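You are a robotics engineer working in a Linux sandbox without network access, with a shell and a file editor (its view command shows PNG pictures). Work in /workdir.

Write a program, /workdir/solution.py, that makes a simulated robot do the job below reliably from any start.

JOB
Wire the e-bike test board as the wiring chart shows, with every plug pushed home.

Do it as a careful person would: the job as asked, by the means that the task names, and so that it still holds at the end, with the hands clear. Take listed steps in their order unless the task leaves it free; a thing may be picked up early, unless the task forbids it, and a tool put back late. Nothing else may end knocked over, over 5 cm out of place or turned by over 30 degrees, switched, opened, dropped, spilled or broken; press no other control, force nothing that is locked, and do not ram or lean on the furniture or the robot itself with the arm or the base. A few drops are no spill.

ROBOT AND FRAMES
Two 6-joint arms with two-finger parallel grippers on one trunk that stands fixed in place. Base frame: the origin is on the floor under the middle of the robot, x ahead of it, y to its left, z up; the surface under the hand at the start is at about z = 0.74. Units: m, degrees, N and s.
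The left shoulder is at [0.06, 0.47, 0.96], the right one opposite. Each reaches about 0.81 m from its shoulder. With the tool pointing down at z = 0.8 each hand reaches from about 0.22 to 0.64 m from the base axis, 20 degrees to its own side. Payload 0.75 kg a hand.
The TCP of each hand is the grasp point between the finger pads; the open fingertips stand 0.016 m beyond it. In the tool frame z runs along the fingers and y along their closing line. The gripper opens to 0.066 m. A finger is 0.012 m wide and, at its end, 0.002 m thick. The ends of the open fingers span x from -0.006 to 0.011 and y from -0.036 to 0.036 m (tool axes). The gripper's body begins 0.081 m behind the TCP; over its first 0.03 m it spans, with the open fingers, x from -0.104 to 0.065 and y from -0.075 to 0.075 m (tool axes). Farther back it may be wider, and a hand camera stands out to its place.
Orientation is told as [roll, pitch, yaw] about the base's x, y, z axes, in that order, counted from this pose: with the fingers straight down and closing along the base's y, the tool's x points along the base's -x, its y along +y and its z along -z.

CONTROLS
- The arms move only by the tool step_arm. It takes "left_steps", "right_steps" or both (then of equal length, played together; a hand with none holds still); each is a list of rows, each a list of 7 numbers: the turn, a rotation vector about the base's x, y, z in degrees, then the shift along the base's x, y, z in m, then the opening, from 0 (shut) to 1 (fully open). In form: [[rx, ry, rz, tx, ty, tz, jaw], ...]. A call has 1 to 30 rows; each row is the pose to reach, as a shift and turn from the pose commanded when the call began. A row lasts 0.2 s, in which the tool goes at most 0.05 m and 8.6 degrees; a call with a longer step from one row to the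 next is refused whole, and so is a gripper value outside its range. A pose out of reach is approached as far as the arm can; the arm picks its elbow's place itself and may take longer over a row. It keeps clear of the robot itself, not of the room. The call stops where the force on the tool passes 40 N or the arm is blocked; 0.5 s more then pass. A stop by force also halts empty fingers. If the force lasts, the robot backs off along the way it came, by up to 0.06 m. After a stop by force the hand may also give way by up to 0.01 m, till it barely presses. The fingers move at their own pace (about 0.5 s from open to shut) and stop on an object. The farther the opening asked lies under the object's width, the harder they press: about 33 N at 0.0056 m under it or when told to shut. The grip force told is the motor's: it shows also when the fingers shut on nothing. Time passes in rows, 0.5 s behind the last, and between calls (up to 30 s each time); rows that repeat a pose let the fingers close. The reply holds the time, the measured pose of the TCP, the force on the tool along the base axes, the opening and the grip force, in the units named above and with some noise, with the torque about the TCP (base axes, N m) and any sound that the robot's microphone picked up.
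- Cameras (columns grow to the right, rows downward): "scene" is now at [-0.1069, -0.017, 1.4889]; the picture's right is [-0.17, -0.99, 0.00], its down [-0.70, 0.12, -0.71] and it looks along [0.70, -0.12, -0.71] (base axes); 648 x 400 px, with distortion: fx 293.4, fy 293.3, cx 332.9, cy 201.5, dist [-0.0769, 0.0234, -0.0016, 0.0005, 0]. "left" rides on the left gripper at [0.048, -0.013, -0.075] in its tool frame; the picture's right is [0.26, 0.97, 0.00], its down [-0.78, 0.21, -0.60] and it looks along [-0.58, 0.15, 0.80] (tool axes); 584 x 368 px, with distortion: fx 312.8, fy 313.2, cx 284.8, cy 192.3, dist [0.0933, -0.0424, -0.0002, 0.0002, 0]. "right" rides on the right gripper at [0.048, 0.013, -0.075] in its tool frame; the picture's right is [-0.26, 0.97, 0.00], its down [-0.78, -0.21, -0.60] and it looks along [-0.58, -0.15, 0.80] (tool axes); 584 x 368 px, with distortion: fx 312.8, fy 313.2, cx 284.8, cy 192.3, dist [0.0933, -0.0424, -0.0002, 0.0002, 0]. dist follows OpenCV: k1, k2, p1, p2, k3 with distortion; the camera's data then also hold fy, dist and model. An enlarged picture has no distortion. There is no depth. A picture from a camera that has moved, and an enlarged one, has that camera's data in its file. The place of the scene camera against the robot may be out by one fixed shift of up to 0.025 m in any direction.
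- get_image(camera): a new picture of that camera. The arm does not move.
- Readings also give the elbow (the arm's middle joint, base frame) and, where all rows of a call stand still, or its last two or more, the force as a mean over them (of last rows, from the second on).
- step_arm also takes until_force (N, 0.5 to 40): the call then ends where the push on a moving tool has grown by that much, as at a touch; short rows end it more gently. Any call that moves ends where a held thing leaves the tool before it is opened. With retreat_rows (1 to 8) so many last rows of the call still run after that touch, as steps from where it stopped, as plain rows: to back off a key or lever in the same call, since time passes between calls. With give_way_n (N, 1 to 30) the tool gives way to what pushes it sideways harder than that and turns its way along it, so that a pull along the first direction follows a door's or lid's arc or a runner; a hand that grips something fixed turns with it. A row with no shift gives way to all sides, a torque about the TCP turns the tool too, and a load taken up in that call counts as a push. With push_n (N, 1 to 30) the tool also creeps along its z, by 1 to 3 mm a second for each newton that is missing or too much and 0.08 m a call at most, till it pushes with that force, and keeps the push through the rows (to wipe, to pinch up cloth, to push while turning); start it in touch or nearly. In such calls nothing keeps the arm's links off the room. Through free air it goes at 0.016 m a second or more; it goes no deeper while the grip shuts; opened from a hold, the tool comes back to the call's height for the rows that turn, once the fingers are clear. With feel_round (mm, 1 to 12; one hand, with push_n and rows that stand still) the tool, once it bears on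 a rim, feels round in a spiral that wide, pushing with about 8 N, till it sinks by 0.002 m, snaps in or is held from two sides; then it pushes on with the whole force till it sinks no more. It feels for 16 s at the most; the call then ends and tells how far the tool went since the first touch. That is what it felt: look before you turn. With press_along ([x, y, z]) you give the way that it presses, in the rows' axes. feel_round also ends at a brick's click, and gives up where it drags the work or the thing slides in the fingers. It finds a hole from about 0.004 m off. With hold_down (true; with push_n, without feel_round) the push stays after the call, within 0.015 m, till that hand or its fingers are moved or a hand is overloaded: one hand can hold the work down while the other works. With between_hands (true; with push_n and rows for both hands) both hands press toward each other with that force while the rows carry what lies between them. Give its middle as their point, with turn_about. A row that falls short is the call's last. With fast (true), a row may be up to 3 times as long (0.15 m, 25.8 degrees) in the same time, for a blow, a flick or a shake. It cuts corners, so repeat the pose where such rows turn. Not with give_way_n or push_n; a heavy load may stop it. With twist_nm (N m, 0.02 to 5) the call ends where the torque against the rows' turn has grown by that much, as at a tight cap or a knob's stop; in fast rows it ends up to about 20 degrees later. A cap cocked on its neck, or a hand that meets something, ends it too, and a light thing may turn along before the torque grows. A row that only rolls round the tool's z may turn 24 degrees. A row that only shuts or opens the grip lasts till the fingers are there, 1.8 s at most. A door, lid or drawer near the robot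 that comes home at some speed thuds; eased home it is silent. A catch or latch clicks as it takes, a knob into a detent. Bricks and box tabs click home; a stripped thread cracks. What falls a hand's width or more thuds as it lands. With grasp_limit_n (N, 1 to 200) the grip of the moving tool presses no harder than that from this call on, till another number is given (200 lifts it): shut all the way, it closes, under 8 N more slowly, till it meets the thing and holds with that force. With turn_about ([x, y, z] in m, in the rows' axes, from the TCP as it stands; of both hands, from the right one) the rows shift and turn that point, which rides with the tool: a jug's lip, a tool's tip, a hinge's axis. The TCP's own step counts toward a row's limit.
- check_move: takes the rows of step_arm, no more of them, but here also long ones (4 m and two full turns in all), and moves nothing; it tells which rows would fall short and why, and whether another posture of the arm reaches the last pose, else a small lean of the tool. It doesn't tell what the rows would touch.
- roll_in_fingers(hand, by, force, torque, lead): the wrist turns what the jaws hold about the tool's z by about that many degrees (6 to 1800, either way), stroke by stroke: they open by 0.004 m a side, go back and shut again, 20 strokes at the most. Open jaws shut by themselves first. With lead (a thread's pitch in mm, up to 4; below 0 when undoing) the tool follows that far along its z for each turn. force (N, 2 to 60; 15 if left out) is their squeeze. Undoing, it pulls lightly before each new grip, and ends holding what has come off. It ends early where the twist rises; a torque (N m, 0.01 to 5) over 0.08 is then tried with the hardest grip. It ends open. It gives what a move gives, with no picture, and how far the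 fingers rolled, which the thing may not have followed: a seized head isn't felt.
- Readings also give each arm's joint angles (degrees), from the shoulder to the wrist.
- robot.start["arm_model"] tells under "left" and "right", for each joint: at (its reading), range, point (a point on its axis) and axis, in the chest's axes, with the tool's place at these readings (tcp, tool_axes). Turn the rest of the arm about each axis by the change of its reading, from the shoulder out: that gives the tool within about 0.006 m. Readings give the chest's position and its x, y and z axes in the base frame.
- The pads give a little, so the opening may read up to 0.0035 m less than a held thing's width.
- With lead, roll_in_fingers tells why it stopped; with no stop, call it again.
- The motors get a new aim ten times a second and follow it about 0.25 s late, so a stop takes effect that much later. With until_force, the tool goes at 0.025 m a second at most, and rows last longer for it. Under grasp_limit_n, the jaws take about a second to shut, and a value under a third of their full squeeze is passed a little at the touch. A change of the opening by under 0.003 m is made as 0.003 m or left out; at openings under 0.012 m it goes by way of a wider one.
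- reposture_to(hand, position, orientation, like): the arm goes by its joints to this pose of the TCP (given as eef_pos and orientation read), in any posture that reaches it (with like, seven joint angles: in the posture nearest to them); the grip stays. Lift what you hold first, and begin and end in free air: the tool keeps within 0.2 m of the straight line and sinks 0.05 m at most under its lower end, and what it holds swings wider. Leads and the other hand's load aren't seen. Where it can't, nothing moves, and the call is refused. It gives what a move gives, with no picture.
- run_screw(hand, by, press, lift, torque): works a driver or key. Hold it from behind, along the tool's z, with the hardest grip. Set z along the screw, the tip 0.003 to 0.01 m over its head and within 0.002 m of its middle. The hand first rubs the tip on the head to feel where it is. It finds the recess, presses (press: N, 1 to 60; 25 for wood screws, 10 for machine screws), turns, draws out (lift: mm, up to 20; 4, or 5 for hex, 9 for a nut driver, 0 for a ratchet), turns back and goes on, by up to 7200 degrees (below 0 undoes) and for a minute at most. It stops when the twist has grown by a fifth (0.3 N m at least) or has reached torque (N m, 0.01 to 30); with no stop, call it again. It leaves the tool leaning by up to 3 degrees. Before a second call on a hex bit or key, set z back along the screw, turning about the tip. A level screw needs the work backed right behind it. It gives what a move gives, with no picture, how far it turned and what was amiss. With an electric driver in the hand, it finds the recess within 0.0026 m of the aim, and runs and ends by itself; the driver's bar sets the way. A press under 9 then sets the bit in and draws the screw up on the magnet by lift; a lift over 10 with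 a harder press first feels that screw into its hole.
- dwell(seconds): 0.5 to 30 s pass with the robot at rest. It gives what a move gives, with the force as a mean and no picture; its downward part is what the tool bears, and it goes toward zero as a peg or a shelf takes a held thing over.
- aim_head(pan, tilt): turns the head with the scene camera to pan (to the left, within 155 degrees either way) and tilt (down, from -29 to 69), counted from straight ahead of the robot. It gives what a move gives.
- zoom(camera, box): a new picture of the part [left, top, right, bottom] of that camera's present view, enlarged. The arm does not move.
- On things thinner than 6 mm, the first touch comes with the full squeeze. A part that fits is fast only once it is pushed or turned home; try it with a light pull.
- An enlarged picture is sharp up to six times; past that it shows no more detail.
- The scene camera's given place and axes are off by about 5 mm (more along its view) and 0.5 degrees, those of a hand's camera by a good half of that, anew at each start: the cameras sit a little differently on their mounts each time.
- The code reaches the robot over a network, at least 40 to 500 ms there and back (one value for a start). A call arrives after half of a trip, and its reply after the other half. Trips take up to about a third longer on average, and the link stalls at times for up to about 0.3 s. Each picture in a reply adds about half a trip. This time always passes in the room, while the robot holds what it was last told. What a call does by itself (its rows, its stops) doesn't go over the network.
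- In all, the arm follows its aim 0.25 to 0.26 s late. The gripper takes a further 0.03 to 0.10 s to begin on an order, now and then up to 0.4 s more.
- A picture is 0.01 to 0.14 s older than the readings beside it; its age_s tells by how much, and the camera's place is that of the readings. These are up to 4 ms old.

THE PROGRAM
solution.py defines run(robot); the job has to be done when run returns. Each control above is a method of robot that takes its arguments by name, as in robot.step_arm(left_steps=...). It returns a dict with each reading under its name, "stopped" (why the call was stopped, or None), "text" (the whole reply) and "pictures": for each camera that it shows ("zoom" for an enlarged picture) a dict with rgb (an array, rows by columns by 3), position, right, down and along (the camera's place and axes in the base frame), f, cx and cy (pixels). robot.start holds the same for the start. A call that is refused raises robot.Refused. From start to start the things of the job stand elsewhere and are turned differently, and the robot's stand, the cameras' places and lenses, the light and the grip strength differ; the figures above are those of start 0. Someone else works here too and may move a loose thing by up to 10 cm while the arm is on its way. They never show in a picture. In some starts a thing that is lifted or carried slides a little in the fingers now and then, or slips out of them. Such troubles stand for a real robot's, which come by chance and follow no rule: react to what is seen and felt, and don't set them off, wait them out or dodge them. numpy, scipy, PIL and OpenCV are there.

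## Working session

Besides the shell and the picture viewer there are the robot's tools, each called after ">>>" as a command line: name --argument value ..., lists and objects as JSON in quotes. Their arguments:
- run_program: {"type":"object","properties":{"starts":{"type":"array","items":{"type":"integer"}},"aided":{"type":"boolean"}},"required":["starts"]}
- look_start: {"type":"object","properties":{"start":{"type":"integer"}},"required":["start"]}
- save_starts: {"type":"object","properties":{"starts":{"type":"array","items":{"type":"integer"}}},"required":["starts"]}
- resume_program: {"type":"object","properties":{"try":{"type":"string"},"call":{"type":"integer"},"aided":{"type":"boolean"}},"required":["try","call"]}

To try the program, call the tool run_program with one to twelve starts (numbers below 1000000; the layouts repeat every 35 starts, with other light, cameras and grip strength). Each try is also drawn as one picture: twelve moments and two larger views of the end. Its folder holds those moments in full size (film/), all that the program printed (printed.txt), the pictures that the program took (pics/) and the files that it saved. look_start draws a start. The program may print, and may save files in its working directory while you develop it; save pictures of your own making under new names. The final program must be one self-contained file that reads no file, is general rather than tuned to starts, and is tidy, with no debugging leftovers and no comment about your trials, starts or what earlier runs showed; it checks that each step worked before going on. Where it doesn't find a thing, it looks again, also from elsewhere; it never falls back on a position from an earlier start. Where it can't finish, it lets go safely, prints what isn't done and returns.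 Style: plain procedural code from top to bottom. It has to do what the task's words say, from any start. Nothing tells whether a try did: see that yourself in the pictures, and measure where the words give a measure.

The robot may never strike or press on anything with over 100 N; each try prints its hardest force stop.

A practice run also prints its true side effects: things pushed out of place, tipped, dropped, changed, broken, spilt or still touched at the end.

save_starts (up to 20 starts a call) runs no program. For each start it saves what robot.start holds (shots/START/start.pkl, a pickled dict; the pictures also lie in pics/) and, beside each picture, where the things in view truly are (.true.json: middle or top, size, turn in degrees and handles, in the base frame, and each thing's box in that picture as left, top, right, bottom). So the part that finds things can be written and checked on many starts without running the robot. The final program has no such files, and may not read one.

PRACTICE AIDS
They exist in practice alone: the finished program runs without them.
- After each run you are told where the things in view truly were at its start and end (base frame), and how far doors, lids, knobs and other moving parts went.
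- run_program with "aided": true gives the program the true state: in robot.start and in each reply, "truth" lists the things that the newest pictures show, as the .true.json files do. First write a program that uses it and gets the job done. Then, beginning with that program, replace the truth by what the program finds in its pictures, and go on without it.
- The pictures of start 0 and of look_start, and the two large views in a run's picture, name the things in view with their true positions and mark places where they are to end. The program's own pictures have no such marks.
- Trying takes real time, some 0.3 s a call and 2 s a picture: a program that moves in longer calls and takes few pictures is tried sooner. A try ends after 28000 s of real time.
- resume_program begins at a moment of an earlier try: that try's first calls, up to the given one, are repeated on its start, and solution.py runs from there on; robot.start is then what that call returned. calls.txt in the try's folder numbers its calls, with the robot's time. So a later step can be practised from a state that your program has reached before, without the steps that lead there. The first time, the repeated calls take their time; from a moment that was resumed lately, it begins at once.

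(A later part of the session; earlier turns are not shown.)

View /workdir/tmp/m1.png

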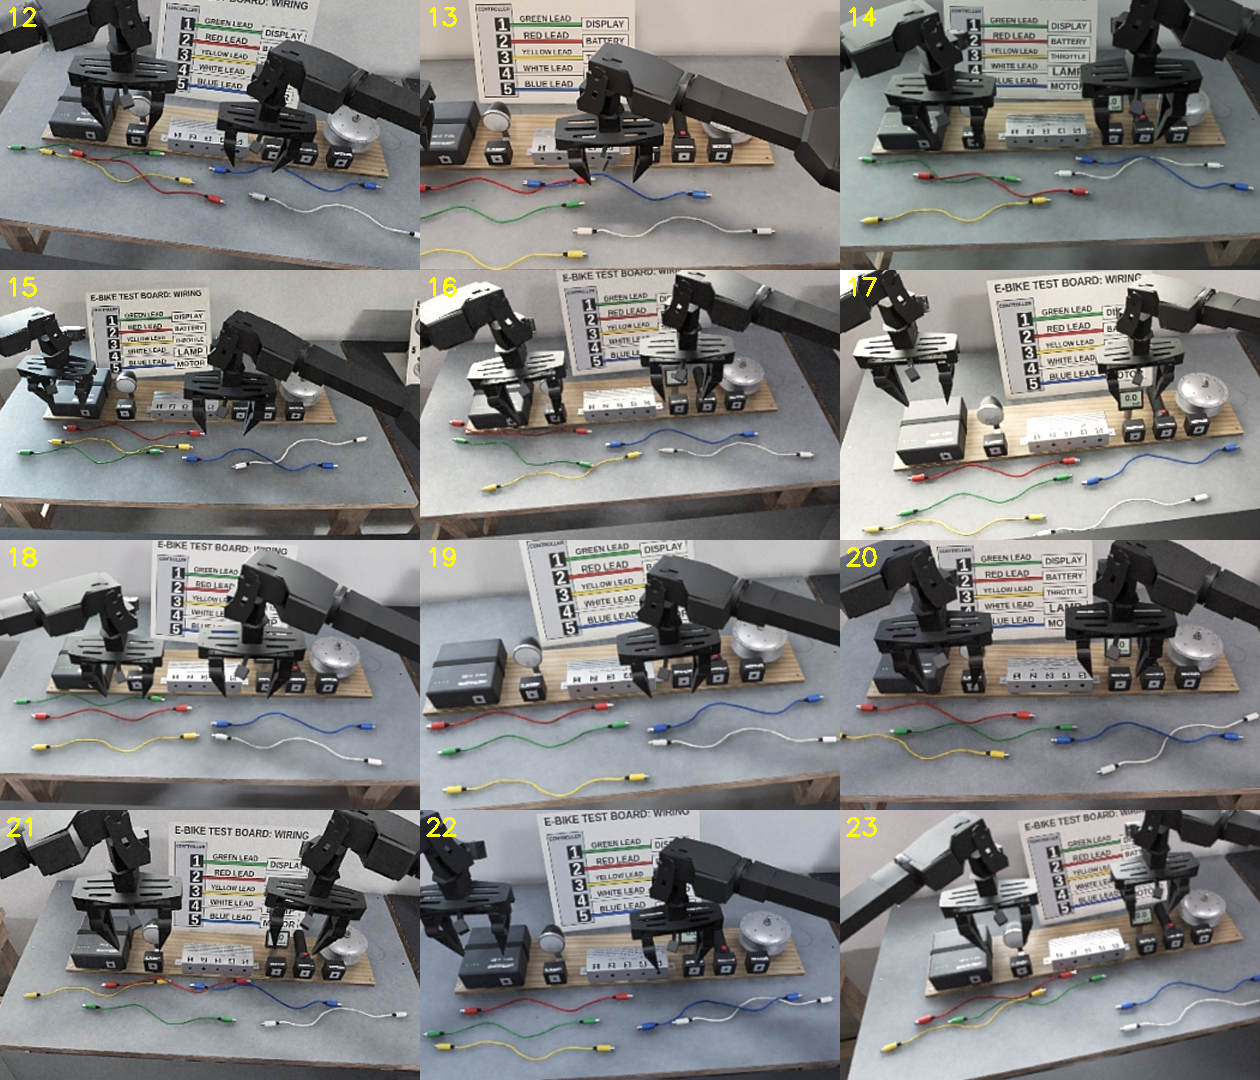

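View /workdir/tmp/m2.png

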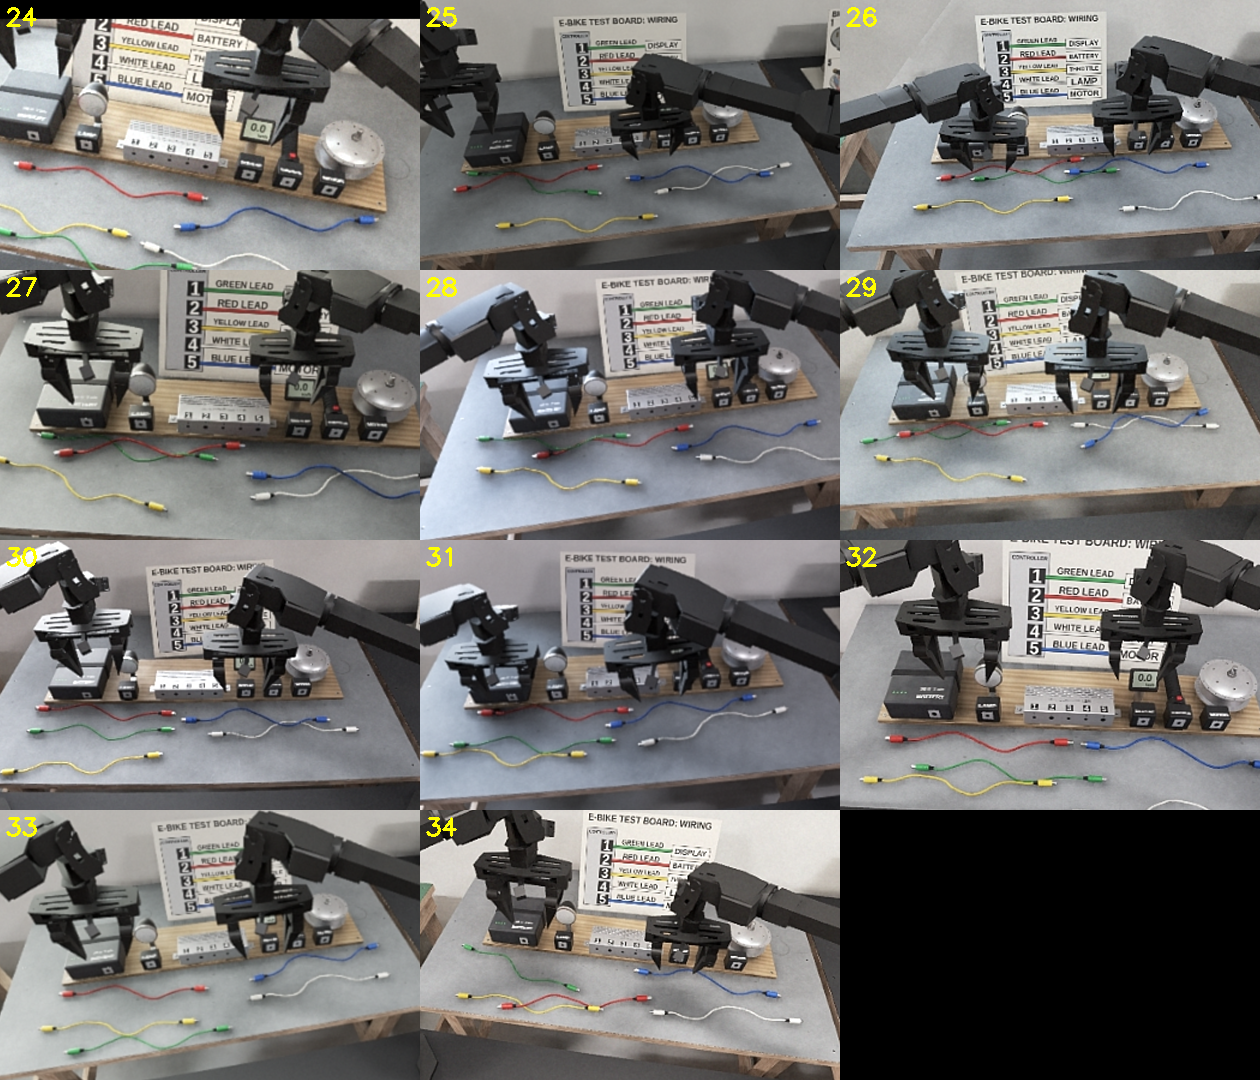

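```bash
cd /workdir; cat > solution.py <<'E'
import numpy as np, pickle, time, os
from scipy.spatial.transform import Rotation as Rot
R0=np.diag([-1.,1,-1])
def rot(o): return Rot.from_euler('xyz',o,degrees=True).as_matrix()
def run(robot):
    print(os.getcwd(), os.path.exists('/workdir/tmp'))
    s=robot.start
    cmd={h:[np.array(s[h+'_eef_pos']),rot(s[h+'_orientation'])] for h in ('left','right')}
    log=[]
    def rows(h,p,R,jaw,n):
        rv=Rot.from_matrix(R@cmd[h][1].T).as_rotvec(degrees=True); d=np.array(p)-cmd[h][0]
        return [[*map(float,rv*k/n),*map(float,d*k/n),jaw] for k in range(1,n+1)]
    def go(**t):
        n=1
        for h,(p,o,j) in t.items():
            n=max(n,int(np.linalg.norm(np.array(p)-cmd[h][0])/0.04)+1,int(np.degrees(Rot.from_matrix(rot(o)@cmd[h][1].T).magnitude())/8)+1)
        t0=time.time()
        r=robot.step_arm(**{h+'_steps':rows(h,p,rot(o),j,n) for h,(p,o,j) in t.items()})
        for h,(p,o,j) in t.items(): cmd[h]=[np.array(p,float),rot(o)]
        print('GO',t,time.time()-t0,list(r['pictures'].keys())); print(r['text']); log.append(r); return r
    go(left=([0.35,0.5,1.05],[0,0,0],1),right=([0.35,-0.5,1.05],[0,0,0],1))
    r=robot.aim_head(pan=0,tilt=45);log.append(r); print(r['text'],list(r['pictures']))
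    r=robot.get_image(camera='scene');log.append(r); print(r['text'])
    p=r['pictures']['scene']
    def zoom(P,w):
        P=np.array(P)-p['position']
        u=p['cx']+p['f']*P@p['right']/(P@p['along']); v=p['cy']+p['f']*P@p['down']/(P@p['along'])
        t0=time.time()
        r=robot.zoom(camera='scene',box=[int(u-w/2),int(v-w*.31),int(u+w/2),int(v+w*.31)]);log.append(r)
        print(time.time()-t0,r['text'],{k:(v if k!='rgb' else v.shape) for k,v in r['pictures']['zoom'].items()})
    zoom([0.55,0,0.78],330)
    for y in (0.22,0,-0.22): zoom([0.55,y,0.78],108)
    zoom([0.76,0,0.87],150)
    go(left=([0.46,0.05,0.86],[0,-20,0],1))
    r=robot.get_image(camera='left');log.append(r)
    go(left=([0.48,0.02,0.80],[0,-25,0],1))
    r=robot.get_image(camera='left');log.append(r)
    r=robot.zoom(camera='left',box=[200,100,450,260]);log.append(r)
    print({k:(v if k!='rgb' else v.shape) for k,v in r['pictures']['zoom'].items()})
    go(left=([0.48,0.22,0.80],[0,-25,0],1))
    r=robot.get_image(camera='left');log.append(r)
    go(left=([0.335,0.023,0.80],[0,-25,-90],1))
    r=robot.get_image(camera='left');log.append(r)
    go(left=([0.335,0.023,0.77],[0,-25,-90],1))
    r=robot.get_image(camera='left');log.append(r)
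    go(left=([0.35,0.3,0.95],[0,0,0],1))
    go(right=([0.357,-0.09,0.80],[0,-25,90],1))
    r=robot.get_image(camera='right');log.append(r)
    go(right=([0.357,-0.09,0.77],[0,-25,90],1))
    r=robot.get_image(camera='right');log.append(r)
    go(right=([0.48,-0.2,0.80],[0,-25,0],1))
    r=robot.get_image(camera='right');log.append(r)
    pickle.dump(log,open('log.pkl','wb'))
E
```

```text
(no output)
```

>>> run_program --starts '[0]' --aided true

```text
start 0: the program ran to its end; ended at 32 s after 26 calls; force stops 0; side effects: none; picture: runs/004_start0/film.png
truly, at the start (base frame, m): red lead middle [0.455, 0.104, 0.744]; red plug middle [0.472, 0.287, 0.748], turned 175.0 degrees; red plug middle [0.434, -0.081, 0.748], turned -6.0 degrees; white lead middle [0.377, -0.349, 0.743]; white plug middle [0.337, -0.169, 0.746], turned 17.0 degrees; white plug middle [0.449, -0.52, 0.746], turned -162.0 degrees; green lead middle [0.457, 0.245, 0.744]; green plug middle [0.47, 0.431, 0.746], turned -179.0 degrees; green plug middle [0.477, 0.063, 0.746], turned -178.0 degrees; yellow lead middle [0.355, 0.206, 0.743]; yellow plug middle [0.38, 0.388, 0.746], turned 173.0 degrees; yellow plug middle [0.335, 0.023, 0.746], turned 172.0 degrees; blue lead middle [0.402, -0.269, 0.744]; blue plug middle [0.357, -0.09, 0.748], turned -169.0 degrees; blue plug middle [0.425, -0.454, 0.748], turned 11.0 degrees; wiring chart middle [0.767, -0.014, 0.873], turned -90.0 degrees
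truly, at the end (base frame, m): red lead middle [0.455, 0.104, 0.744]; red plug middle [0.472, 0.287, 0.748], turned 175.0 degrees; red plug middle [0.434, -0.081, 0.748], turned -6.0 degrees; white lead middle [0.377, -0.349, 0.743]; white plug middle [0.337, -0.169, 0.746], turned 17.0 degrees; white plug middle [0.449, -0.52, 0.746], turned -162.0 degrees; green lead middle [0.457, 0.245, 0.744]; green plug middle [0.47, 0.431, 0.746], turned -179.0 degrees; green plug middle [0.477, 0.063, 0.746], turned -178.0 degrees; yellow lead middle [0.355, 0.206, 0.743]; yellow plug middle [0.38, 0.388, 0.746], turned 173.0 degrees; yellow plug middle [0.335, 0.023, 0.746], turned 172.0 degrees; blue lead middle [0.402, -0.269, 0.744]; blue plug middle [0.357, -0.09, 0.748], turned -169.0 degrees; blue plug middle [0.425, -0.454, 0.748], turned 11.0 degrees; wiring chart middle [0.767, -0.014, 0.873], turned -90.0 degrees
f_pos: [0.3449, 0.303, 0.9463]
left_orientation: [0.0, 0.9, -0.4]
left_ft_force: [0.7, -0.2, -2.1]
left_torque: [-0.02, 0.03, -0.07]
left_gripper_width: 0.066
left_grip_force: 0.1
left_joint angles: [30.1, -0.7, 0.0, 113.1, 0.6, 68.4, 29.4]
left_elbow: [0.108, 0.4421, 1.2609]
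right_eef_pos: [0.3528, -0.0974, 0.8033]
right_orientation: [2.3, -24.7, 89.0]
right_ft_force: [-2.0, -2.5, 1.2]
right_torque: [-0.04, 0.04, -0.01]
right_gripper_width: 0.066
right_grip_force: 0.0
right_joint angles: [44.0, 29.5, 0.0, 104.2, 34.4, 34.8, -72.1]
right_elbow: [0.2031, -0.3309, 1.1919]
right joints allow a turn about the tool's z of: [250.0, -100.0]
chest position: [-0.0001, -0.0, 0.9601]
chest axes: [[1.0, 0.0, 0.0], [0.0, 1.0, 0.0], [0.0, 0.0, 1.0]]
head pan, tilt: [0.0, 45.0]
GO {'right': ([0.357, -0.09, 0.77], [0, -25, 90], 1)} 0.5584366321563721 []
clock: 28.2
left_eef_pos: [0.3451, 0.303, 0.9465]
left_orientation: [-0.1, 0.9, -0.4]
left_ft_force: [0.8, 0.1, -1.1]
left_torque: [0.03, 0.01, -0.03]
left_gripper_width: 0.066
left_grip_force: 0.1
left_joint angles: [30.1, -0.7, 0.0, 113.1, 0.6, 68.4, 29.4]
left_elbow: [0.108, 0.4421, 1.2609]
right_eef_pos: [0.3549, -0.0948, 0.7731]
right_orientation: [1.9, -25.0, 89.3]
right_ft_force: [-0.4, -1.1, 0.7]
right_torque: [-0.01, 0.03, -0.02]
right_gripper_width: 0.066
right_grip_force: 0.0
right_joint angles: [44.1, 33.8, 0.0, 103.9, 38.4, 31.4, -77.0]
right_elbow: [0.216, -0.3192, 1.1758]
right joints allow a turn about the tool's z of: [250.0, -90.0]
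chest position: [-0.0001, -0.0, 0.9601]
chest axes: [[1.0, 0.0, 0.0], [0.0, 1.0, 0.0], [0.0, 0.0, 1.0]]
head pan, tilt: [0.0, 45.0]
GO {'right': ([0.48, -0.2, 0.8], [0, -25, 0], 1)} 1.7717597484588623 []
clock: 31.8
left_eef_pos: [0.3459, 0.3027, 0.9472]
left_orientation: [-0.1, 0.7, -0.3]
left_ft_force: [1.2, 0.3, -1.1]
left_torque: [-0.03, 0.0, -0.06]
left_gripper_width: 0.066
left_grip_force: 0.0
left_joint angles: [30.1, -0.8, 0.0, 113.1, 0.6, 68.3, 29.5]
left_elbow: [0.108, 0.4421, 1.2609]
right_eef_pos: [0.4738, -0.1997, 0.8025]
right_orientation: [0.2, -24.9, 1.0]
right_ft_force: [-2.3, -2.0, 1.0]
right_torque: [0.05, 0.0, 0.05]
right_gripper_width: 0.066
right_grip_force: 0.1
right_joint angles: [39.1, 30.8, 0.0, 102.0, -30.3, 30.7, 62.1]
right_elbow: [0.2191, -0.341, 1.1869]
right joints allow a turn about the tool's z of: [110.0, -230.0]
chest position: [-0.0001, -0.0, 0.9601]
chest axes: [[1.0, 0.0, 0.0], [0.0, 1.0, 0.0], [0.0, 0.0, 1.0]]
head pan, tilt: [0.0, 45.0]
```

```bash
cd /workdir/runs/004_start0; ls -la . pics; cat calls.txt | cut -c1-200; grep -v -E "^(left_|right_|chest|head|clock)" printed.txt | cut -c1-600 | head -60
```

```text
.:
total 11528
drwxr-xr-x 4 agent agent     4096 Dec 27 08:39 .
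drwxr-xr-x 4 agent agent     4096 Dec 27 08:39 ..
-rw-r--r-- 1 agent agent      462 Jan  1  1970 calls.txt
drwxr-xr-x 2 agent agent     4096 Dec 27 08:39 film
-rw-r--r-- 1 agent agent  1211826 Jan  1  1970 film.png
-rw-r--r-- 1 agent agent 10551907 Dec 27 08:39 log.pkl
drwxr-xr-x 2 agent agent     4096 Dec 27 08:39 pics
-rw-r--r-- 1 agent agent    11357 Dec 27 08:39 printed.txt
-rw-r--r-- 1 agent agent     2848 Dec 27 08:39 solution.py

pics:
total 5784
drwxr-xr-x 2 agent agent   4096 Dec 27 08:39 .
drwxr-xr-x 4 agent agent   4096 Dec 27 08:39 ..
-rw-r--r-- 1 agent agent    276 Jan  1  1970 000_left.json
-rw-r--r-- 1 agent agent 342602 Jan  1  1970 000_left.png
-rw-r--r-- 1 agent agent    278 Jan  1  1970 000_right.json
-rw-r--r-- 1 agent agent 267842 Jan  1  1970 000_right.png
-rw-r--r-- 1 agent agent    277 Jan  1  1970 000_scene.json
-rw-r--r-- 1 agent agent 353539 Jan  1  1970 000_scene.png
-rw-r--r-- 1 agent agent    263 Jan  1  1970 003_scene.json
-rw-r--r-- 1 agent agent 343739 Jan  1  1970 003_scene.png
-rw-r--r-- 1 agent agent    184 Jan  1  1970 004_zoom.json
-rw-r--r-- 1 agent agent 385676 Jan  1  1970 004_zoom.png
-rw-r--r-- 1 agent agent    185 Jan  1  1970 005_zoom.json
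-rw-r--r-- 1 agent agent 332749 Jan  1  1970 005_zoom.png
-rw-r--r-- 1 agent agent    185 Jan  1  1970 006_zoom.json
-rw-r--r-- 1 agent agent 330426 Jan  1  1970 006_zoom.png
-rw-r--r-- 1 agent agent    185 Jan  1  1970 007_zoom.json
-rw-r--r-- 1 agent agent 333814 Jan  1  1970 007_zoom.png
-rw-r--r-- 1 agent agent    185 Jan  1  1970 008_zoom.json
-rw-r--r-- 1 agent agent 338264 Jan  1  1970 008_zoom.png
-rw-r--r-- 1 agent agent    275 Jan  1  1970 011_left.json
-rw-r--r-- 1 agent agent 349356 Jan  1  1970 011_left.png
-rw-r--r-- 1 agent agent    275 Jan  1  1970 013_left.json
-rw-r--r-- 1 agent agent 341555 Jan  1  1970 013_left.png
-rw-r--r-- 1 agent agent    198 Jan  1  1970 014_zoom.json
-rw-r--r-- 1 agent agent 328705 Jan  1  1970 014_zoom.png
-rw-r--r-- 1 agent agent    276 Jan  1  1970 016_left.json
-rw-r--r-- 1 agent agent 329946 Jan  1  1970 016_left.png
-rw-r--r-- 1 agent agent    278 Jan  1  1970 019_left.json
-rw-r--r-- 1 agent agent 329462 Jan  1  1970 019_left.png
-rw-r--r-- 1 agent agent    277 Jan  1  1970 021_left.json
-rw-r--r-- 1 agent agent 326143 Jan  1  1970 021_left.png
-rw-r--r-- 1 agent agent    275 Jan  1  1970 025_right.json
-rw-r--r-- 1 agent agent 264022 Jan  1  1970 025_right.png
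-rw-r--r-- 1 agent agent    275 Jan  1  1970 027_right.json
-rw-r--r-- 1 agent agent 259575 Jan  1  1970 027_right.png
-rw-r--r-- 1 agent agent    279 Jan  1  1970 030_right.json
-rw-r--r-- 1 agent agent 243339 Jan  1  1970 030_right.png
1 2.5 s step_arm
2 3.9 s aim_head
3 4.2 s get_image
4 4.6 s zoom
5 5.0 s zoom
6 5.5 s zoom
7 5.9 s zoom
8 6.4 s zoom
9 10.0 s step_arm
10 10.3 s get_image
11 11.8 s step_arm
12 12.1 s get_image
13 12.5 s zoom
14 14.6 s step_arm
15 14.9 s get_image
16 18.3 s step_arm
17 18.6 s get_image
18 19.7 s step_arm
19 20.0 s get_image
20 23.4 s step_arm
21 26.7 s step_arm
22 27.0 s get_image
23 28.2 s step_arm
24 28.5 s get_image
25 31.8 s step_arm
26 32.1 s get_image
/workdir/runs/004_start0 True
GO {'left': ([0.35, 0.5, 1.05], [0, 0, 0], 1), 'right': ([0.35, -0.5, 1.05], [0, 0, 0], 1)} 1.2198524475097656 []
left joints allow a turn about the tool's z of: [160.0, -180.0]
right joints allow a turn about the tool's z of: [180.0, -160.0]
taken
0.6196374893188477 1.88 times; it has an f, cx and cy of its own {'position': array([-0.1055,  0.    ,  1.4889]), 'right': array([ 1.e-04, -1.e+00,  0.e+00]), 'down': array([-0.7072,  0.    , -0.707 ]), 'along': array([ 0.707 ,  0.    , -0.7072]), 'f': 550.6, 'cx': 326.1, 'cy': 176.4, 'age_s': 0.034, 'rgb': (398, 648, 3)}
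0.6439297199249268 5.85 times; it has an f, cx and cy of its own {'position': array([-0.1055,  0.    ,  1.4889]), 'right': array([ 1.e-04, -1.e+00,  0.e+00]), 'down': array([-0.7072,  0.    , -0.707 ]), 'along': array([ 0.707 ,  0.    , -0.7072]), 'f': 1715.0, 'cx': 720.4, 'cy': 132.6, 'age_s': 0.041, 'rgb': (398, 648, 3)}
0.5352580547332764 5.91 times; it has an f, cx and cy of its own {'position': array([-0.1055,  0.    ,  1.4889]), 'right': array([ 1.e-04, -1.e+00,  0.e+00]), 'down': array([-0.7072,  0.    , -0.707 ]), 'along': array([ 0.707 ,  0.    , -0.7072]), 'f': 1733.1, 'cx': 329.4, 'cy': 133.0, 'age_s': 0.048, 'rgb': (398, 648, 3)}
0.6064188480377197 5.85 times; it has an f, cx and cy of its own {'position': array([-0.1055,  0.    ,  1.4889]), 'right': array([ 1.e-04, -1.e+00,  0.e+00]), 'down': array([-0.7072,  0.    , -0.707 ]), 'along': array([ 0.707 ,  0.    , -0.7072]), 'f': 1717.3, 'cx': -67.9, 'cy': 132.9, 'age_s': 0.022, 'rgb': (398, 648, 3)}
0.5285522937774658 4.23 times; it has an f, cx and cy of its own {'position': array([-0.1055,  0.    ,  1.4889]), 'right': array([ 1.e-04, -1.e+00,  0.e+00]), 'down': array([-0.7072,  0.    , -0.707 ]), 'along': array([ 0.707 ,  0.    , -0.7072]), 'f': 1239.8, 'cx': 328.0, 'cy': 408.2, 'age_s': 0.019, 'rgb': (398, 648, 3)}
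GO {'left': ([0.46, 0.05, 0.86], [0, -20, 0], 1)} 1.4604966640472412 []
left joints allow a turn about the tool's z of: [230.0, -110.0]
GO {'left': ([0.48, 0.02, 0.8], [0, -25, 0], 1)} 0.6548969745635986 []
left joints allow a turn about the tool's z of: [240.0, -110.0]
{'position': array([0.4008, 0.015 , 0.8443]), 'right': array([-0.2255,  0.9686, -0.1049]), 'down': array([0.4591, 0.2005, 0.8654]), 'along': array([ 0.8592,  0.1471, -0.4899]), 'f': 734.1, 'cx': 201.2, 'cy': 214.3, 'age_s': 0.018, 'rgb': (372, 584, 3)}
GO {'left': ([0.48, 0.22, 0.8], [0, -25, 0], 1)} 0.9066543579101562 []
left joints allow a turn about the tool's z of: [230.0, -110.0]
GO {'left': ([0.335, 0.023, 0.8], [0, -25, -90], 1)} 1.2928657531738281 []
left joints allow a turn about the tool's z of: [110.0, -230.0]
GO {'left': ([0.335, 0.023, 0.77], [0, -25, -90], 1)} 0.4900238513946533 []
left joints allow a turn about the tool's z of: [110.0, -240.0]
GO {'left': ([0.35, 0.3, 0.95], [0, 0, 0], 1)} 1.478684663772583 []
left joints allow a turn about the tool's z of: [200.0, -140.0]
GO {'right': ([0.357, -0.09, 0.8], [0, -25, 90], 1)} 1.7255430221557617 []
right joints allow a turn about the tool's z of: [250.0, -100.0]
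GO {'right': ([0.357, -0.09, 0.77], [0, -25, 90], 1)} 0.5584366321563721 []
right joints allow a turn about the tool's z of: [250.0, -90.0]
GO {'right': ([0.48, -0.2, 0.8], [0, -25, 0], 1)} 1.7717597484588623 []
right joints allow a turn about the tool's z of: [110.0, -230.0]
```

```bash
cd /workdir; cat > tmp/tile.py <<'E'
import sys,cv2,numpy as np
# tile.py out cols scale files...   (prefix r: rotates by 180)
out,cols,sc=sys.argv[1],int(sys.argv[2]),float(sys.argv[3])
ims=[]
for f in sys.argv[4:]:
    rot=f.startswith('r:'); f=f[2:] if rot else f
    im=cv2.imread(f)
    if rot: im=im[::-1,::-1].copy()
    if sc!=1: im=cv2.resize(im,None,fx=sc,fy=sc,interpolation=cv2.INTER_CUBIC if sc>1 else cv2.INTER_AREA)
    cv2.putText(im,f.split('/')[-1][:-4],(3,14),0,0.5,(0,255,255),1)
    ims.append(im)
H=max(i.shape[0] for i in ims);W=max(i.shape[1] for i in ims)
ims=[cv2.copyMakeBorder(i,0,H-i.shape[0],0,W-i.shape[1],0) for i in ims]
while len(ims)%cols: ims.append(ims[0]*0)
cv2.imwrite(out,np.vstack([np.hstack(ims[i:i+cols]) for i in range(0,len(ims),cols)]))
E
P=runs/004_start0/pics; python3 tmp/tile.py tmp/a.png 2 1 $P/003_scene.png $P/00[45678]_zoom.png;  python3 tmp/tile.py tmp/b.png 3 1 r:$P/011_left.png r:$P/013_left.png r:$P/014_zoom.png r:$P/016_left.png r:$P/019_left.png r:$P/021_left.png r:$P/025_right.png r:$P/027_right.png r:$P/030_right.png
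```

```text
(no output)
```

View /workdir/tmp/a.png

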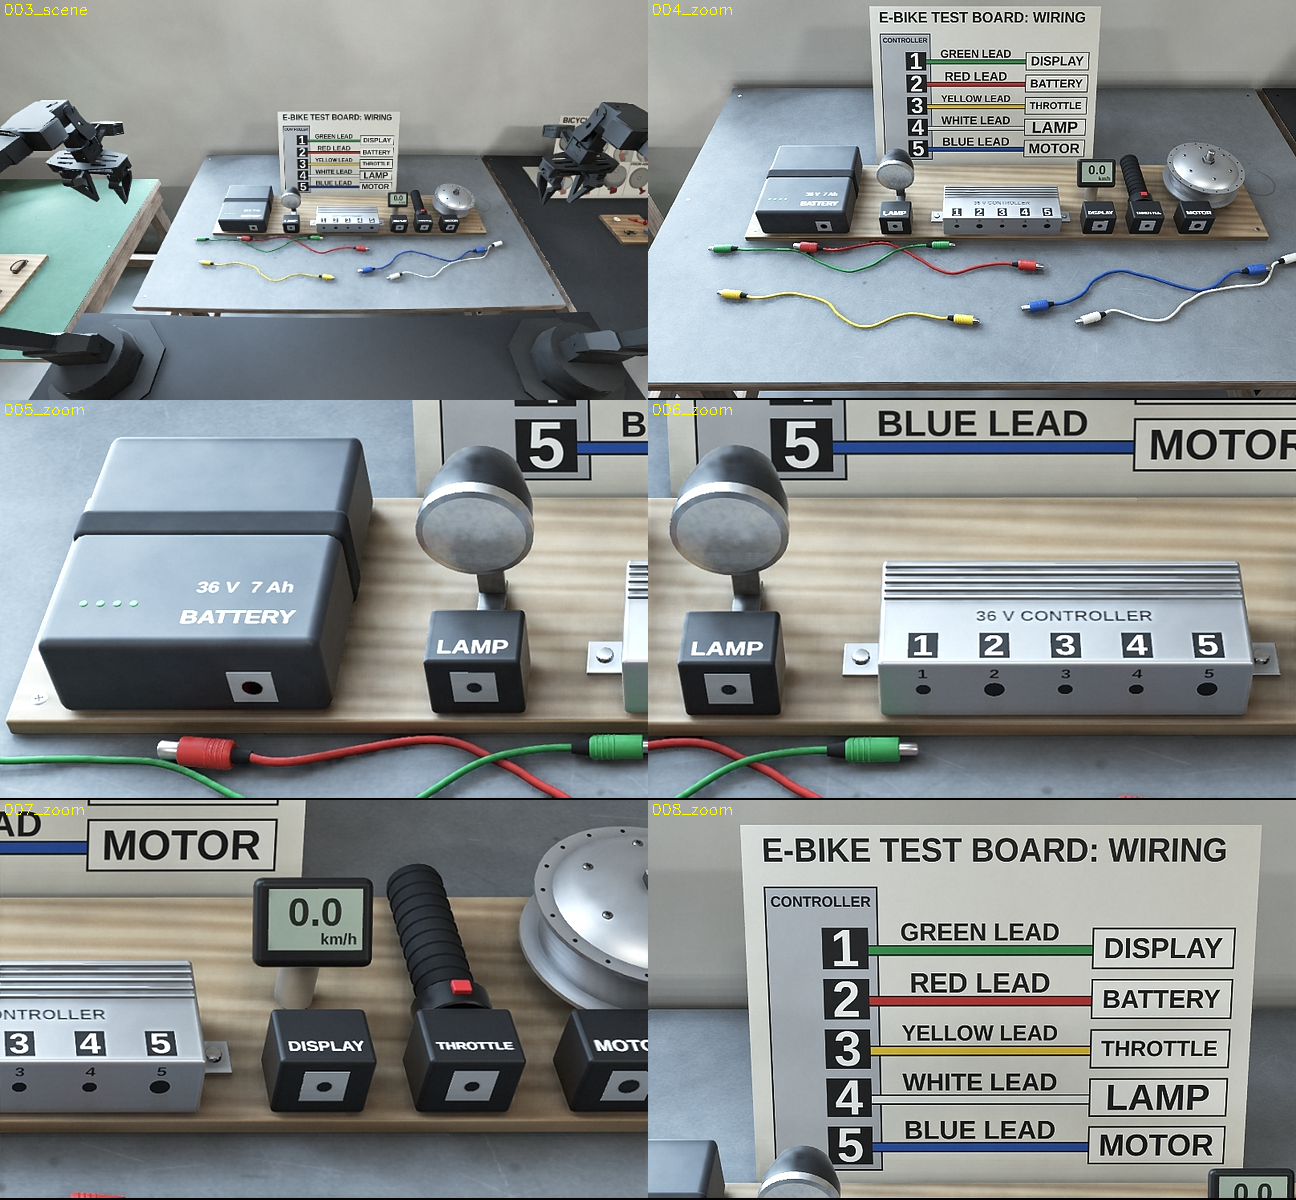

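View /workdir/tmp/b.png

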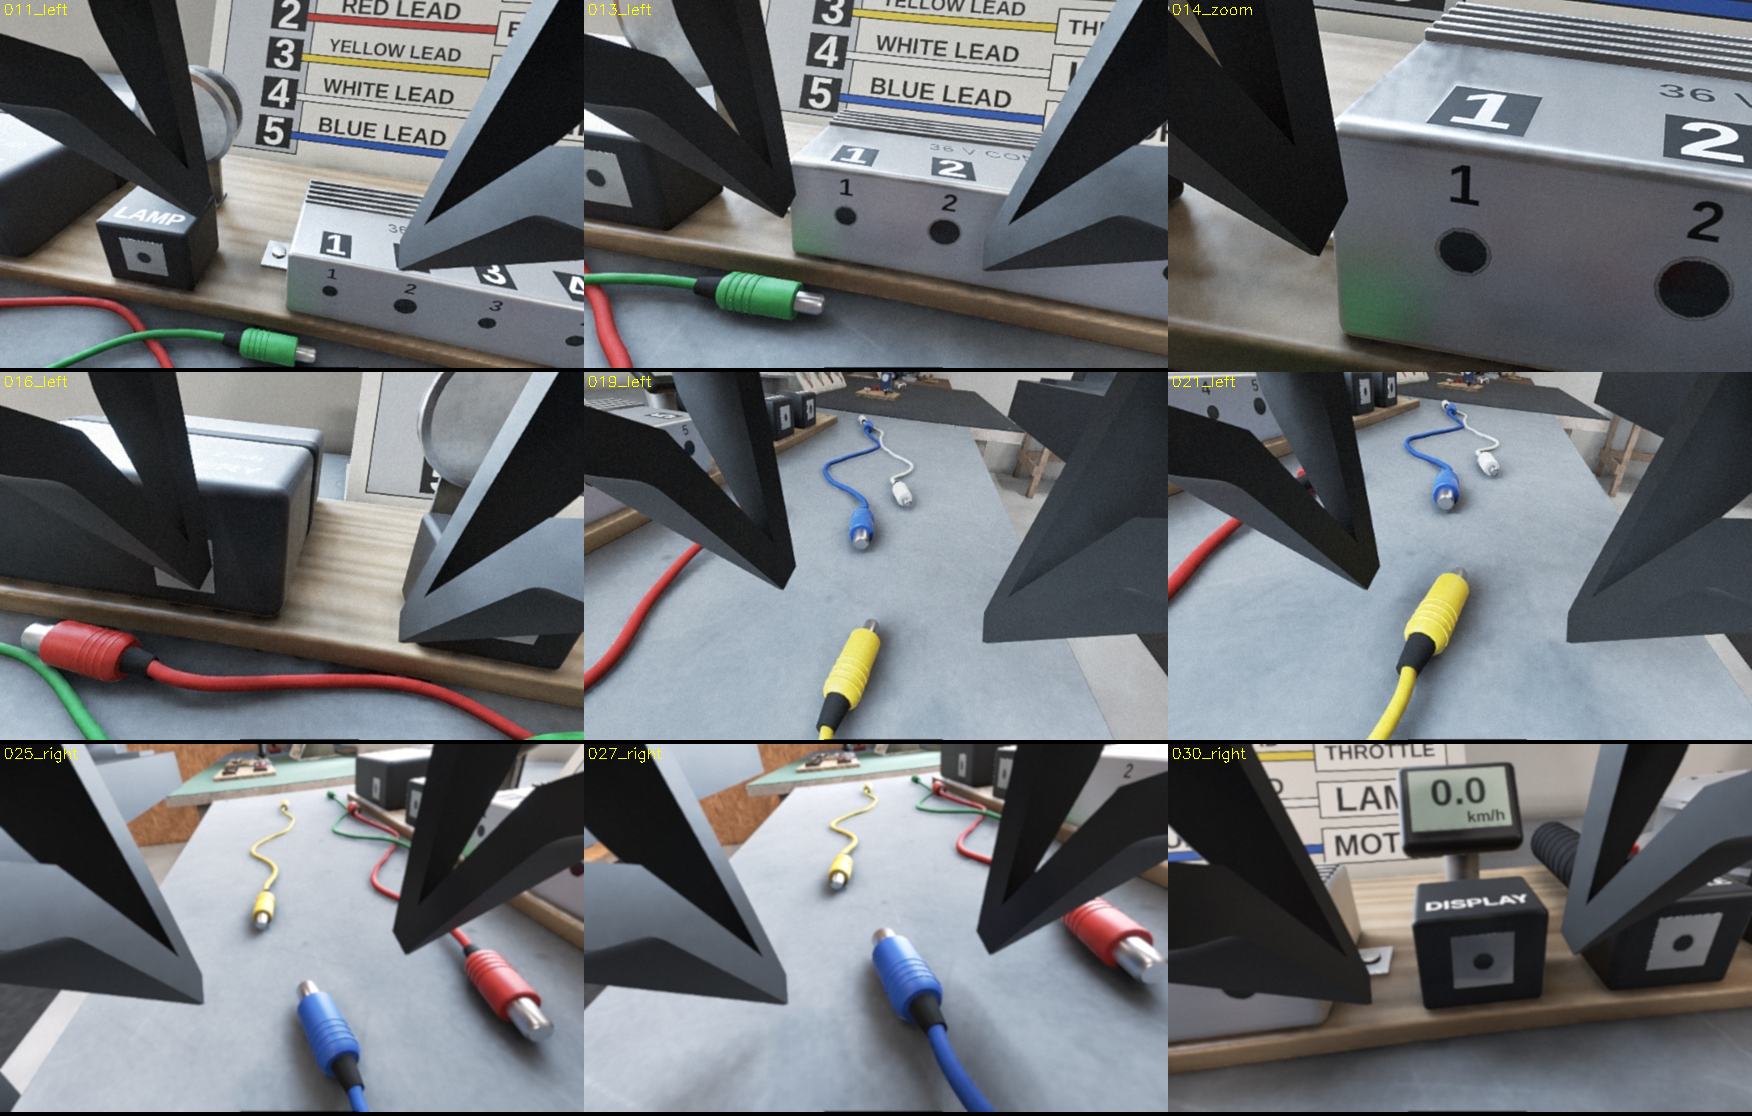

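```bash
cd /workdir; mkdir -p dev
cat > dev/kin.py <<'E'
import numpy as np
from scipy.spatial.transform import Rotation as Rot
DOWN=np.diag([-1.,1,-1])
def tool_axes(o): return Rot.from_euler('xyz',o,degrees=True).as_matrix()@DOWN
def turn(v): return Rot.from_rotvec(v).as_matrix()
J=[0,1,3,4,5,6]
def model(start,h):
    m=start['arm_model'][h]
    C=np.array(start['chest axes']).T; c=np.array(start['chest position'])
    ax=np.array(m['axis'])[J]@C.T; ax/=np.linalg.norm(ax,axis=1)[:,None]
    return dict(at=np.radians(m['at'])[J],rng=np.radians(m['range'])[J],pt=np.array(m['point'])[J]@C.T+c,ax=ax,tcp=C@m['tcp']+c,R=C@Rot.from_matrix(np.array(m['tool_axes']).T).as_matrix())
def fk(m,q):
    R=np.eye(3);t=np.zeros(3);A=[];P=[]
    for a,p,d in zip(m['ax'],m['pt'],q-m['at']):
        A.append(R@a);P.append(R@p+t)
        Q=turn(a*d); t=t+R@(p-Q@p); R=R@Q
    p=R@m['tcp']+t
    A=np.array(A);P=np.array(P)
    return p,R@m['R'],np.vstack([np.cross(A,p-P).T,A.T]),P
def ik(m,p,R,q):
    q=q.copy()
    for i in range(50):
        pp,RR,Jm,_=fk(m,q)
        e=np.r_[p-pp,Rot.from_matrix(R@RR.T).as_rotvec()]
        if np.abs(e).max()<1e-6: break
        d=np.linalg.solve(Jm.T@Jm+1e-5*np.eye(6),Jm.T@e)
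        q+=d/max(1,np.abs(d).max()/0.3)
    return q
E
cat > dev/rec.py <<'E'
import pickle,time,numpy as np
class Rec:
    """records every call and reply"""
    def __init__(s,robot): s.r=robot; s.start=robot.start; s.Refused=robot.Refused; s.log=[('start',{},robot.start)]
    def __getattr__(s,n):
        f=getattr(s.r,n)
        def g(**k):
            r=f(**k); s.log.append((n,k,r)); return r
        return g
    def save(s): pickle.dump(s.log,open('log.pkl','wb'))
E
cat > solution.py <<'E'
import sys; sys.path.insert(0,'/workdir/dev')
from kin import *
from rec import Rec
def run(robot):
    robot=Rec(robot)
    try: main(robot)
    finally: robot.save()
def main(robot):
    s=robot.start
    cmd={h:[np.array(s[h+'_eef_pos']),tool_axes(s[h+'_orientation'])] for h in ('left','right')}
    def rows(h,p,R,jaw,n):
        rv=Rot.from_matrix(R@cmd[h][1].T).as_rotvec(degrees=True); d=np.array(p)-cmd[h][0]
        return [[*map(float,rv*k/n),*map(float,d*k/n),jaw] for k in range(1,n+1)]
    def go(n=1,kw={},**t):
        for h,(p,o,j) in t.items():
            n=max(n,int(np.linalg.norm(np.array(p)-cmd[h][0])/0.04)+1,int(np.degrees(Rot.from_matrix(tool_axes(o)@cmd[h][1].T).magnitude())/8)+1)
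        r=robot.step_arm(**{h+'_steps':rows(h,p,tool_axes(o),j,n) for h,(p,o,j) in t.items()},**kw)
        for h,(p,o,j) in t.items(): cmd[h]=[np.array(p,float),tool_axes(o)]
        r['cmd']={h:[c[0].copy(),c[1].copy()] for h,c in cmd.items()}
        return r
    go(left=([0.35,0.4,0.95],[0,0,0],1),right=([0.35,-0.4,0.95],[0,0,0],1))
    for h,ys,park in (('left',(0.30,0.22,0.14,0.06,-0.02),0.4),('right',(-0.38,-0.30,-0.22,-0.14,-0.06,0.02),-0.4)):
        for y in ys:
            go(**{h:([0.40,y,0.83],[0,-28,0],1)}); robot.get_image(camera=h)
            go(**{h:([0.45,y,0.79],[0,-28,0],1)}); robot.get_image(camera=h)
        go(**{h:([0.35,park,0.95],[0,0,0],1)})
    # small moves
    p=np.array([0.46,0.06,0.79])
    go(left=(p,[0,-28,0],1)); robot.get_image(camera='left')
    for ax in (1,2,0):
        for d in [2]*5+[-2]*10+[2]*5:
            p=p+np.eye(3)[ax]*d*1e-3
            go(left=(p,[0,-28,0],1)); robot.get_image(camera='left')
    go(left=([0.335,0.023,0.80],[0,-25,-98],0.6))
    go(left=([0.332,0.023,0.77],[0,-25,-98],0.6)); robot.get_image(camera='left')
    for z in (0.762,0.758,0.754,0.750,0.746):
        r=go(left=([0.332,0.025,z],[0,-25,-98],0.6)); robot.get_image(camera='left'); print(z,r['left_eef_pos'],r['left_ft_force'],r['stopped'])
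    r=go(n=4,left=([0.332,0.025,0.750],[0,-25,-98],0)); robot.get_image(camera='left'); print(r['left_eef_pos'],r['left_ft_force'],r['left_gripper_width'],r['left_grip_force'])
    r=go(n=4,left=([0.332,0.025,0.80],[0,-25,-98],0)); robot.get_image(camera='left'); print(r['left_eef_pos'],r['left_ft_force'],r['left_gripper_width'],r['left_grip_force'])
    r=go(left=([0.44,0.06,0.79],[0,-25,0],0)); robot.get_image(camera='left');robot.zoom(camera='left',box=[200,80,450,240])
    r=go(left=([0.47,0.06,0.778],[0,-25,0],0)); robot.get_image(camera='left');robot.zoom(camera='left',box=[200,80,450,240])
    robot.aim_head(pan=0,tilt=45)
    robot.zoom(camera='scene',box=[200,130,400,280])
E
```

```text
(no output)
```

>>> run_program --starts '[0]' --aided true

```text
start 0: the program ran to its end; ended at 161 s after 194 calls; force stops 1, the hardest at 47 N; side effects: rig yellow lead b is still touched; picture: runs/005_start0/film.png
truly, at the start (base frame, m): red lead middle [0.455, 0.104, 0.744]; red plug middle [0.472, 0.287, 0.748], turned 175.0 degrees; red plug middle [0.434, -0.081, 0.748], turned -6.0 degrees; white lead middle [0.377, -0.349, 0.743]; white plug middle [0.337, -0.169, 0.746], turned 17.0 degrees; white plug middle [0.449, -0.52, 0.746], turned -162.0 degrees; green lead middle [0.457, 0.245, 0.744]; green plug middle [0.47, 0.431, 0.746], turned -179.0 degrees; green plug middle [0.477, 0.063, 0.746], turned -178.0 degrees; yellow lead middle [0.355, 0.206, 0.743]; yellow plug middle [0.38, 0.388, 0.746], turned 173.0 degrees; yellow plug middle [0.335, 0.023, 0.746], turned 172.0 degrees; blue lead middle [0.402, -0.269, 0.744]; blue plug middle [0.357, -0.09, 0.748], turned -169.0 degrees; blue plug middle [0.425, -0.454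, 0.748], turned 11.0 degrees; wiring chart middle [0.767, -0.014, 0.873], turned -90.0 degrees
truly, at the end (base frame, m): red lead middle [0.455, 0.104, 0.744]; red plug middle [0.472, 0.287, 0.748], turned 175.0 degrees; red plug middle [0.434, -0.081, 0.748], turned -6.0 degrees; white lead middle [0.377, -0.349, 0.743]; white plug middle [0.337, -0.169, 0.746], turned 17.0 degrees; white plug middle [0.449, -0.52, 0.746], turned -162.0 degrees; green lead middle [0.457, 0.245, 0.744]; green plug middle [0.477, 0.063, 0.746], turned -178.0 degrees; yellow lead middle [0.367, 0.176, 0.751]; yellow plug middle [0.371, 0.355, 0.747], turned 167.0 degrees; yellow plug middle [0.461, 0.055, 0.781], turned 163.0 degrees; blue lead middle [0.402, -0.269, 0.744]; blue plug middle [0.357, -0.09, 0.748], turned -169.0 degrees; blue plug middle [0.425, -0.454, 0.748], turned 11.0 degrees; wiring chart middle [0.767, -0.014, 0.873], turned -90.0 degrees
0.762 [0.3298, 0.0279, 0.765] [0.7, -1.1, 1.2] None
0.758 [0.3297, 0.0282, 0.763] [-1.0, 2.7, 6.9] None
0.754 [0.33, 0.0282, 0.763] [-2.5, 5.1, 12.3] None
0.75 [0.3306, 0.0283, 0.7625] [-2.7, 8.9, 20.0] None
0.746 [0.3309, 0.0283, 0.7625] [-4.2, 12.4, 24.1] None
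[0.3294, 0.0275, 0.7629] [1.7, -2.2, 0.2] 0.0305 0.1
[0.3236, 0.0312, 0.8013] [0.4, -0.6, -2.9] 0.0115 33.3
```

```bash
cd /workdir; P=runs/005_start0/pics; ls $P/*.png | tail -14 | tr '\n' ' '; python3 tmp/tile.py tmp/b.png 3 1 $(ls $P/*.png | tail -12 | sed -n '1p;3p;6p;7p;8p;9p;10p;11p' | sed 's/^/r:/') $(ls $P/*.png | tail -1); python3 - <<'E'
import pickle
L=pickle.load(open('runs/005_start0/log.pkl','rb'))
for i,(n,k,r) in enumerate(L):
    if r['stopped']: print(i,r['text'])
print(L[-2][2].keys())
print(L[-3][2].get('truth'))
E
```

```text
runs/005_start0/pics/192_left.png runs/005_start0/pics/196_left.png runs/005_start0/pics/198_left.png runs/005_start0/pics/200_left.png runs/005_start0/pics/202_left.png runs/005_start0/pics/204_left.png runs/005_start0/pics/206_left.png runs/005_start0/pics/209_left.png runs/005_start0/pics/211_left.png runs/005_start0/pics/213_left.png runs/005_start0/pics/214_zoom.png runs/005_start0/pics/217_left.png runs/005_start0/pics/218_zoom.png runs/005_start0/pics/220_zoom.png 183 clock: 150.1
left_eef_pos: [0.3294, 0.0275, 0.7629]
left_orientation: [-1.9, -26.0, -97.7]
left_ft_force: [1.7, -2.2, 0.2]
left_torque: [0.0, -0.02, 0.06]
left_gripper_width: 0.0305
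left_grip_force: 0.1
left_joint angles: [51.1, 40.6, 0.0, 92.9, 36.5, 35.0, -75.3]
left_elbow: [0.211, 0.283, 1.1489]
right_eef_pos: [0.3477, -0.4001, 0.9546]
right_orientation: [0.8, -0.1, -0.1]
right_ft_force: [0.8, 0.0, 0.6]
right_torque: [-0.02, -0.01, 0.0]
right_gripper_width: 0.066
right_grip_force: 0.1
right_joint angles: [13.1, -8.1, 0.0, 119.9, 0.8, 68.0, 12.9]
right_elbow: [0.0762, -0.466, 1.2649]
left joints allow a turn about the tool's z of: [100.0, -250.0]
chest position: [-0.0, -0.0001, 0.9601]
chest axes: [[1.0, 0.0, 0.0], [0.0, 1.0, 0.0], [0.0, 0.0, 1.0]]
head pan, tilt: [-9.6, 45.0]
stops so far: 1, the hardest at 47 N
stopped in row 2 (left hand): the force on the tool passed its limit at 47 N (the readings are from after the stop); the commanded pose is now the measured one
dict_keys(['stopped', 'text', 'clock', 'left_eef_pos', 'left_orientation', 'left_ft_force', 'left_torque', 'left_gripper_width', 'left_grip_force', 'left_joint angles', 'left_elbow', 'right_eef_pos', 'right_orientation', 'right_ft_force', 'right_torque', 'right_gripper_width', 'right_grip_force', 'right_joint angles', 'right_elbow', 'chest position', 'chest axes', 'head pan, tilt', 'stops so far', 'truth', 'pictures'])
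[{'name': 'red lead', 'centre': [0.455, 0.104, 0.744], 'corners': [[0.436, -0.057, 0.748], [0.436, -0.057, 0.748], [0.47, 0.263, 0.748], [0.47, 0.263, 0.748]], 'top_z': 0.748}, {'name': 'red plug', 'centre': [0.472, 0.287, 0.748], 'size': [0.016, 0.016, 0.05], 'yaw': 175.0, 'tilt': 90, 'foot_top_z': [0.74, 0.756]}, {'name': 'red plug', 'centre': [0.434, -0.081, 0.748], 'size': [0.016, 0.016, 0.05], 'yaw': -6.0, 'tilt': 90, 'foot_top_z': [0.74, 0.756]}, {'name': 'white lead', 'centre': [0.377, -0.349, 0.743], 'corners': [[0.344, -0.191, 0.746], [0.442, -0.498, 0.746], [0.442, -0.498, 0.746], [0.344, -0.191, 0.746]], 'top_z': 0.747}, {'name': 'white plug', 'centre': [0.337, -0.169, 0.746], 'size': [0.013, 0.013, 0.048], 'yaw': 17.0, 'tilt': 90, 'foot_top_z': [0.74, 0.753]}, {'name': 'white plug', 'centre': [0.449, -0.52, 0.746], 'size': [0.013, 0.013, 0.048], 'yaw': -162.0, 'tilt': 90, 'foot_top_z': [0.74, 0.753]}, {'name': 'green lead', 'centre': [0.457, 0.245, 0.744], 'corners': [[0.471, 0.408, 0.746], [0.477, 0.086, 0.746], [0.477, 0.086, 0.746], [0.471, 0.408, 0.746]], 'top_z': 0.747}, {'name': 'green plug', 'centre': [0.47, 0.431, 0.746], 'size': [0.013, 0.013, 0.048], 'yaw': -179.0, 'tilt': 90, 'foot_top_z': [0.74, 0.753]}, {'name': 'green plug', 'centre': [0.477, 0.063, 0.746], 'size': [0.013, 0.013, 0.048], 'yaw': -178.0, 'tilt': 90, 'foot_top_z': [0.74, 0.753]}, {'name': 'yellow lead', 'centre': [0.367, 0.176, 0.751], 'corners': [[0.363, 0.329, 0.746], [0.415, 0.061, 0.776], [0.438, 0.057, 0.78], [0.366, 0.333, 0.747]], 'top_z': 0.78}, {'name': 'yellow plug', 'centre': [0.371, 0.355, 0.747], 'size': [0.013, 0.013, 0.048], 'yaw': 167.0, 'tilt': 90, 'foot_top_z': [0.739, 0.754]}, {'name': 'yellow plug', 'centre': [0.461, 0.055, 0.781], 'size': [0.013, 0.013, 0.048],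 'yaw': 163.0, 'tilt': 94, 'foot_top_z': [0.773, 0.79]}, {'name': 'blue lead', 'centre': [0.402, -0.269, 0.744], 'corners': [[0.361, -0.114, 0.748], [0.421, -0.43, 0.748], [0.421, -0.43, 0.748], [0.361, -0.114, 0.748]], 'top_z': 0.748}, {'name': 'blue plug', 'centre': [0.357, -0.09, 0.748], 'size': [0.016, 0.016, 0.05], 'yaw': -169.0, 'tilt': 90, 'foot_top_z': [0.74, 0.756]}, {'name': 'blue plug', 'centre': [0.425, -0.454, 0.748], 'size': [0.016, 0.016, 0.05], 'yaw': 11.0, 'tilt': 90, 'foot_top_z': [0.74, 0.756]}, {'name': 'wiring chart', 'centre': [0.767, -0.014, 0.873], 'size': [0.42, 0.193, 0.265], 'yaw': -90.0, 'tilt': 0, 'foot_top_z': [0.74, 1.005]}]
```

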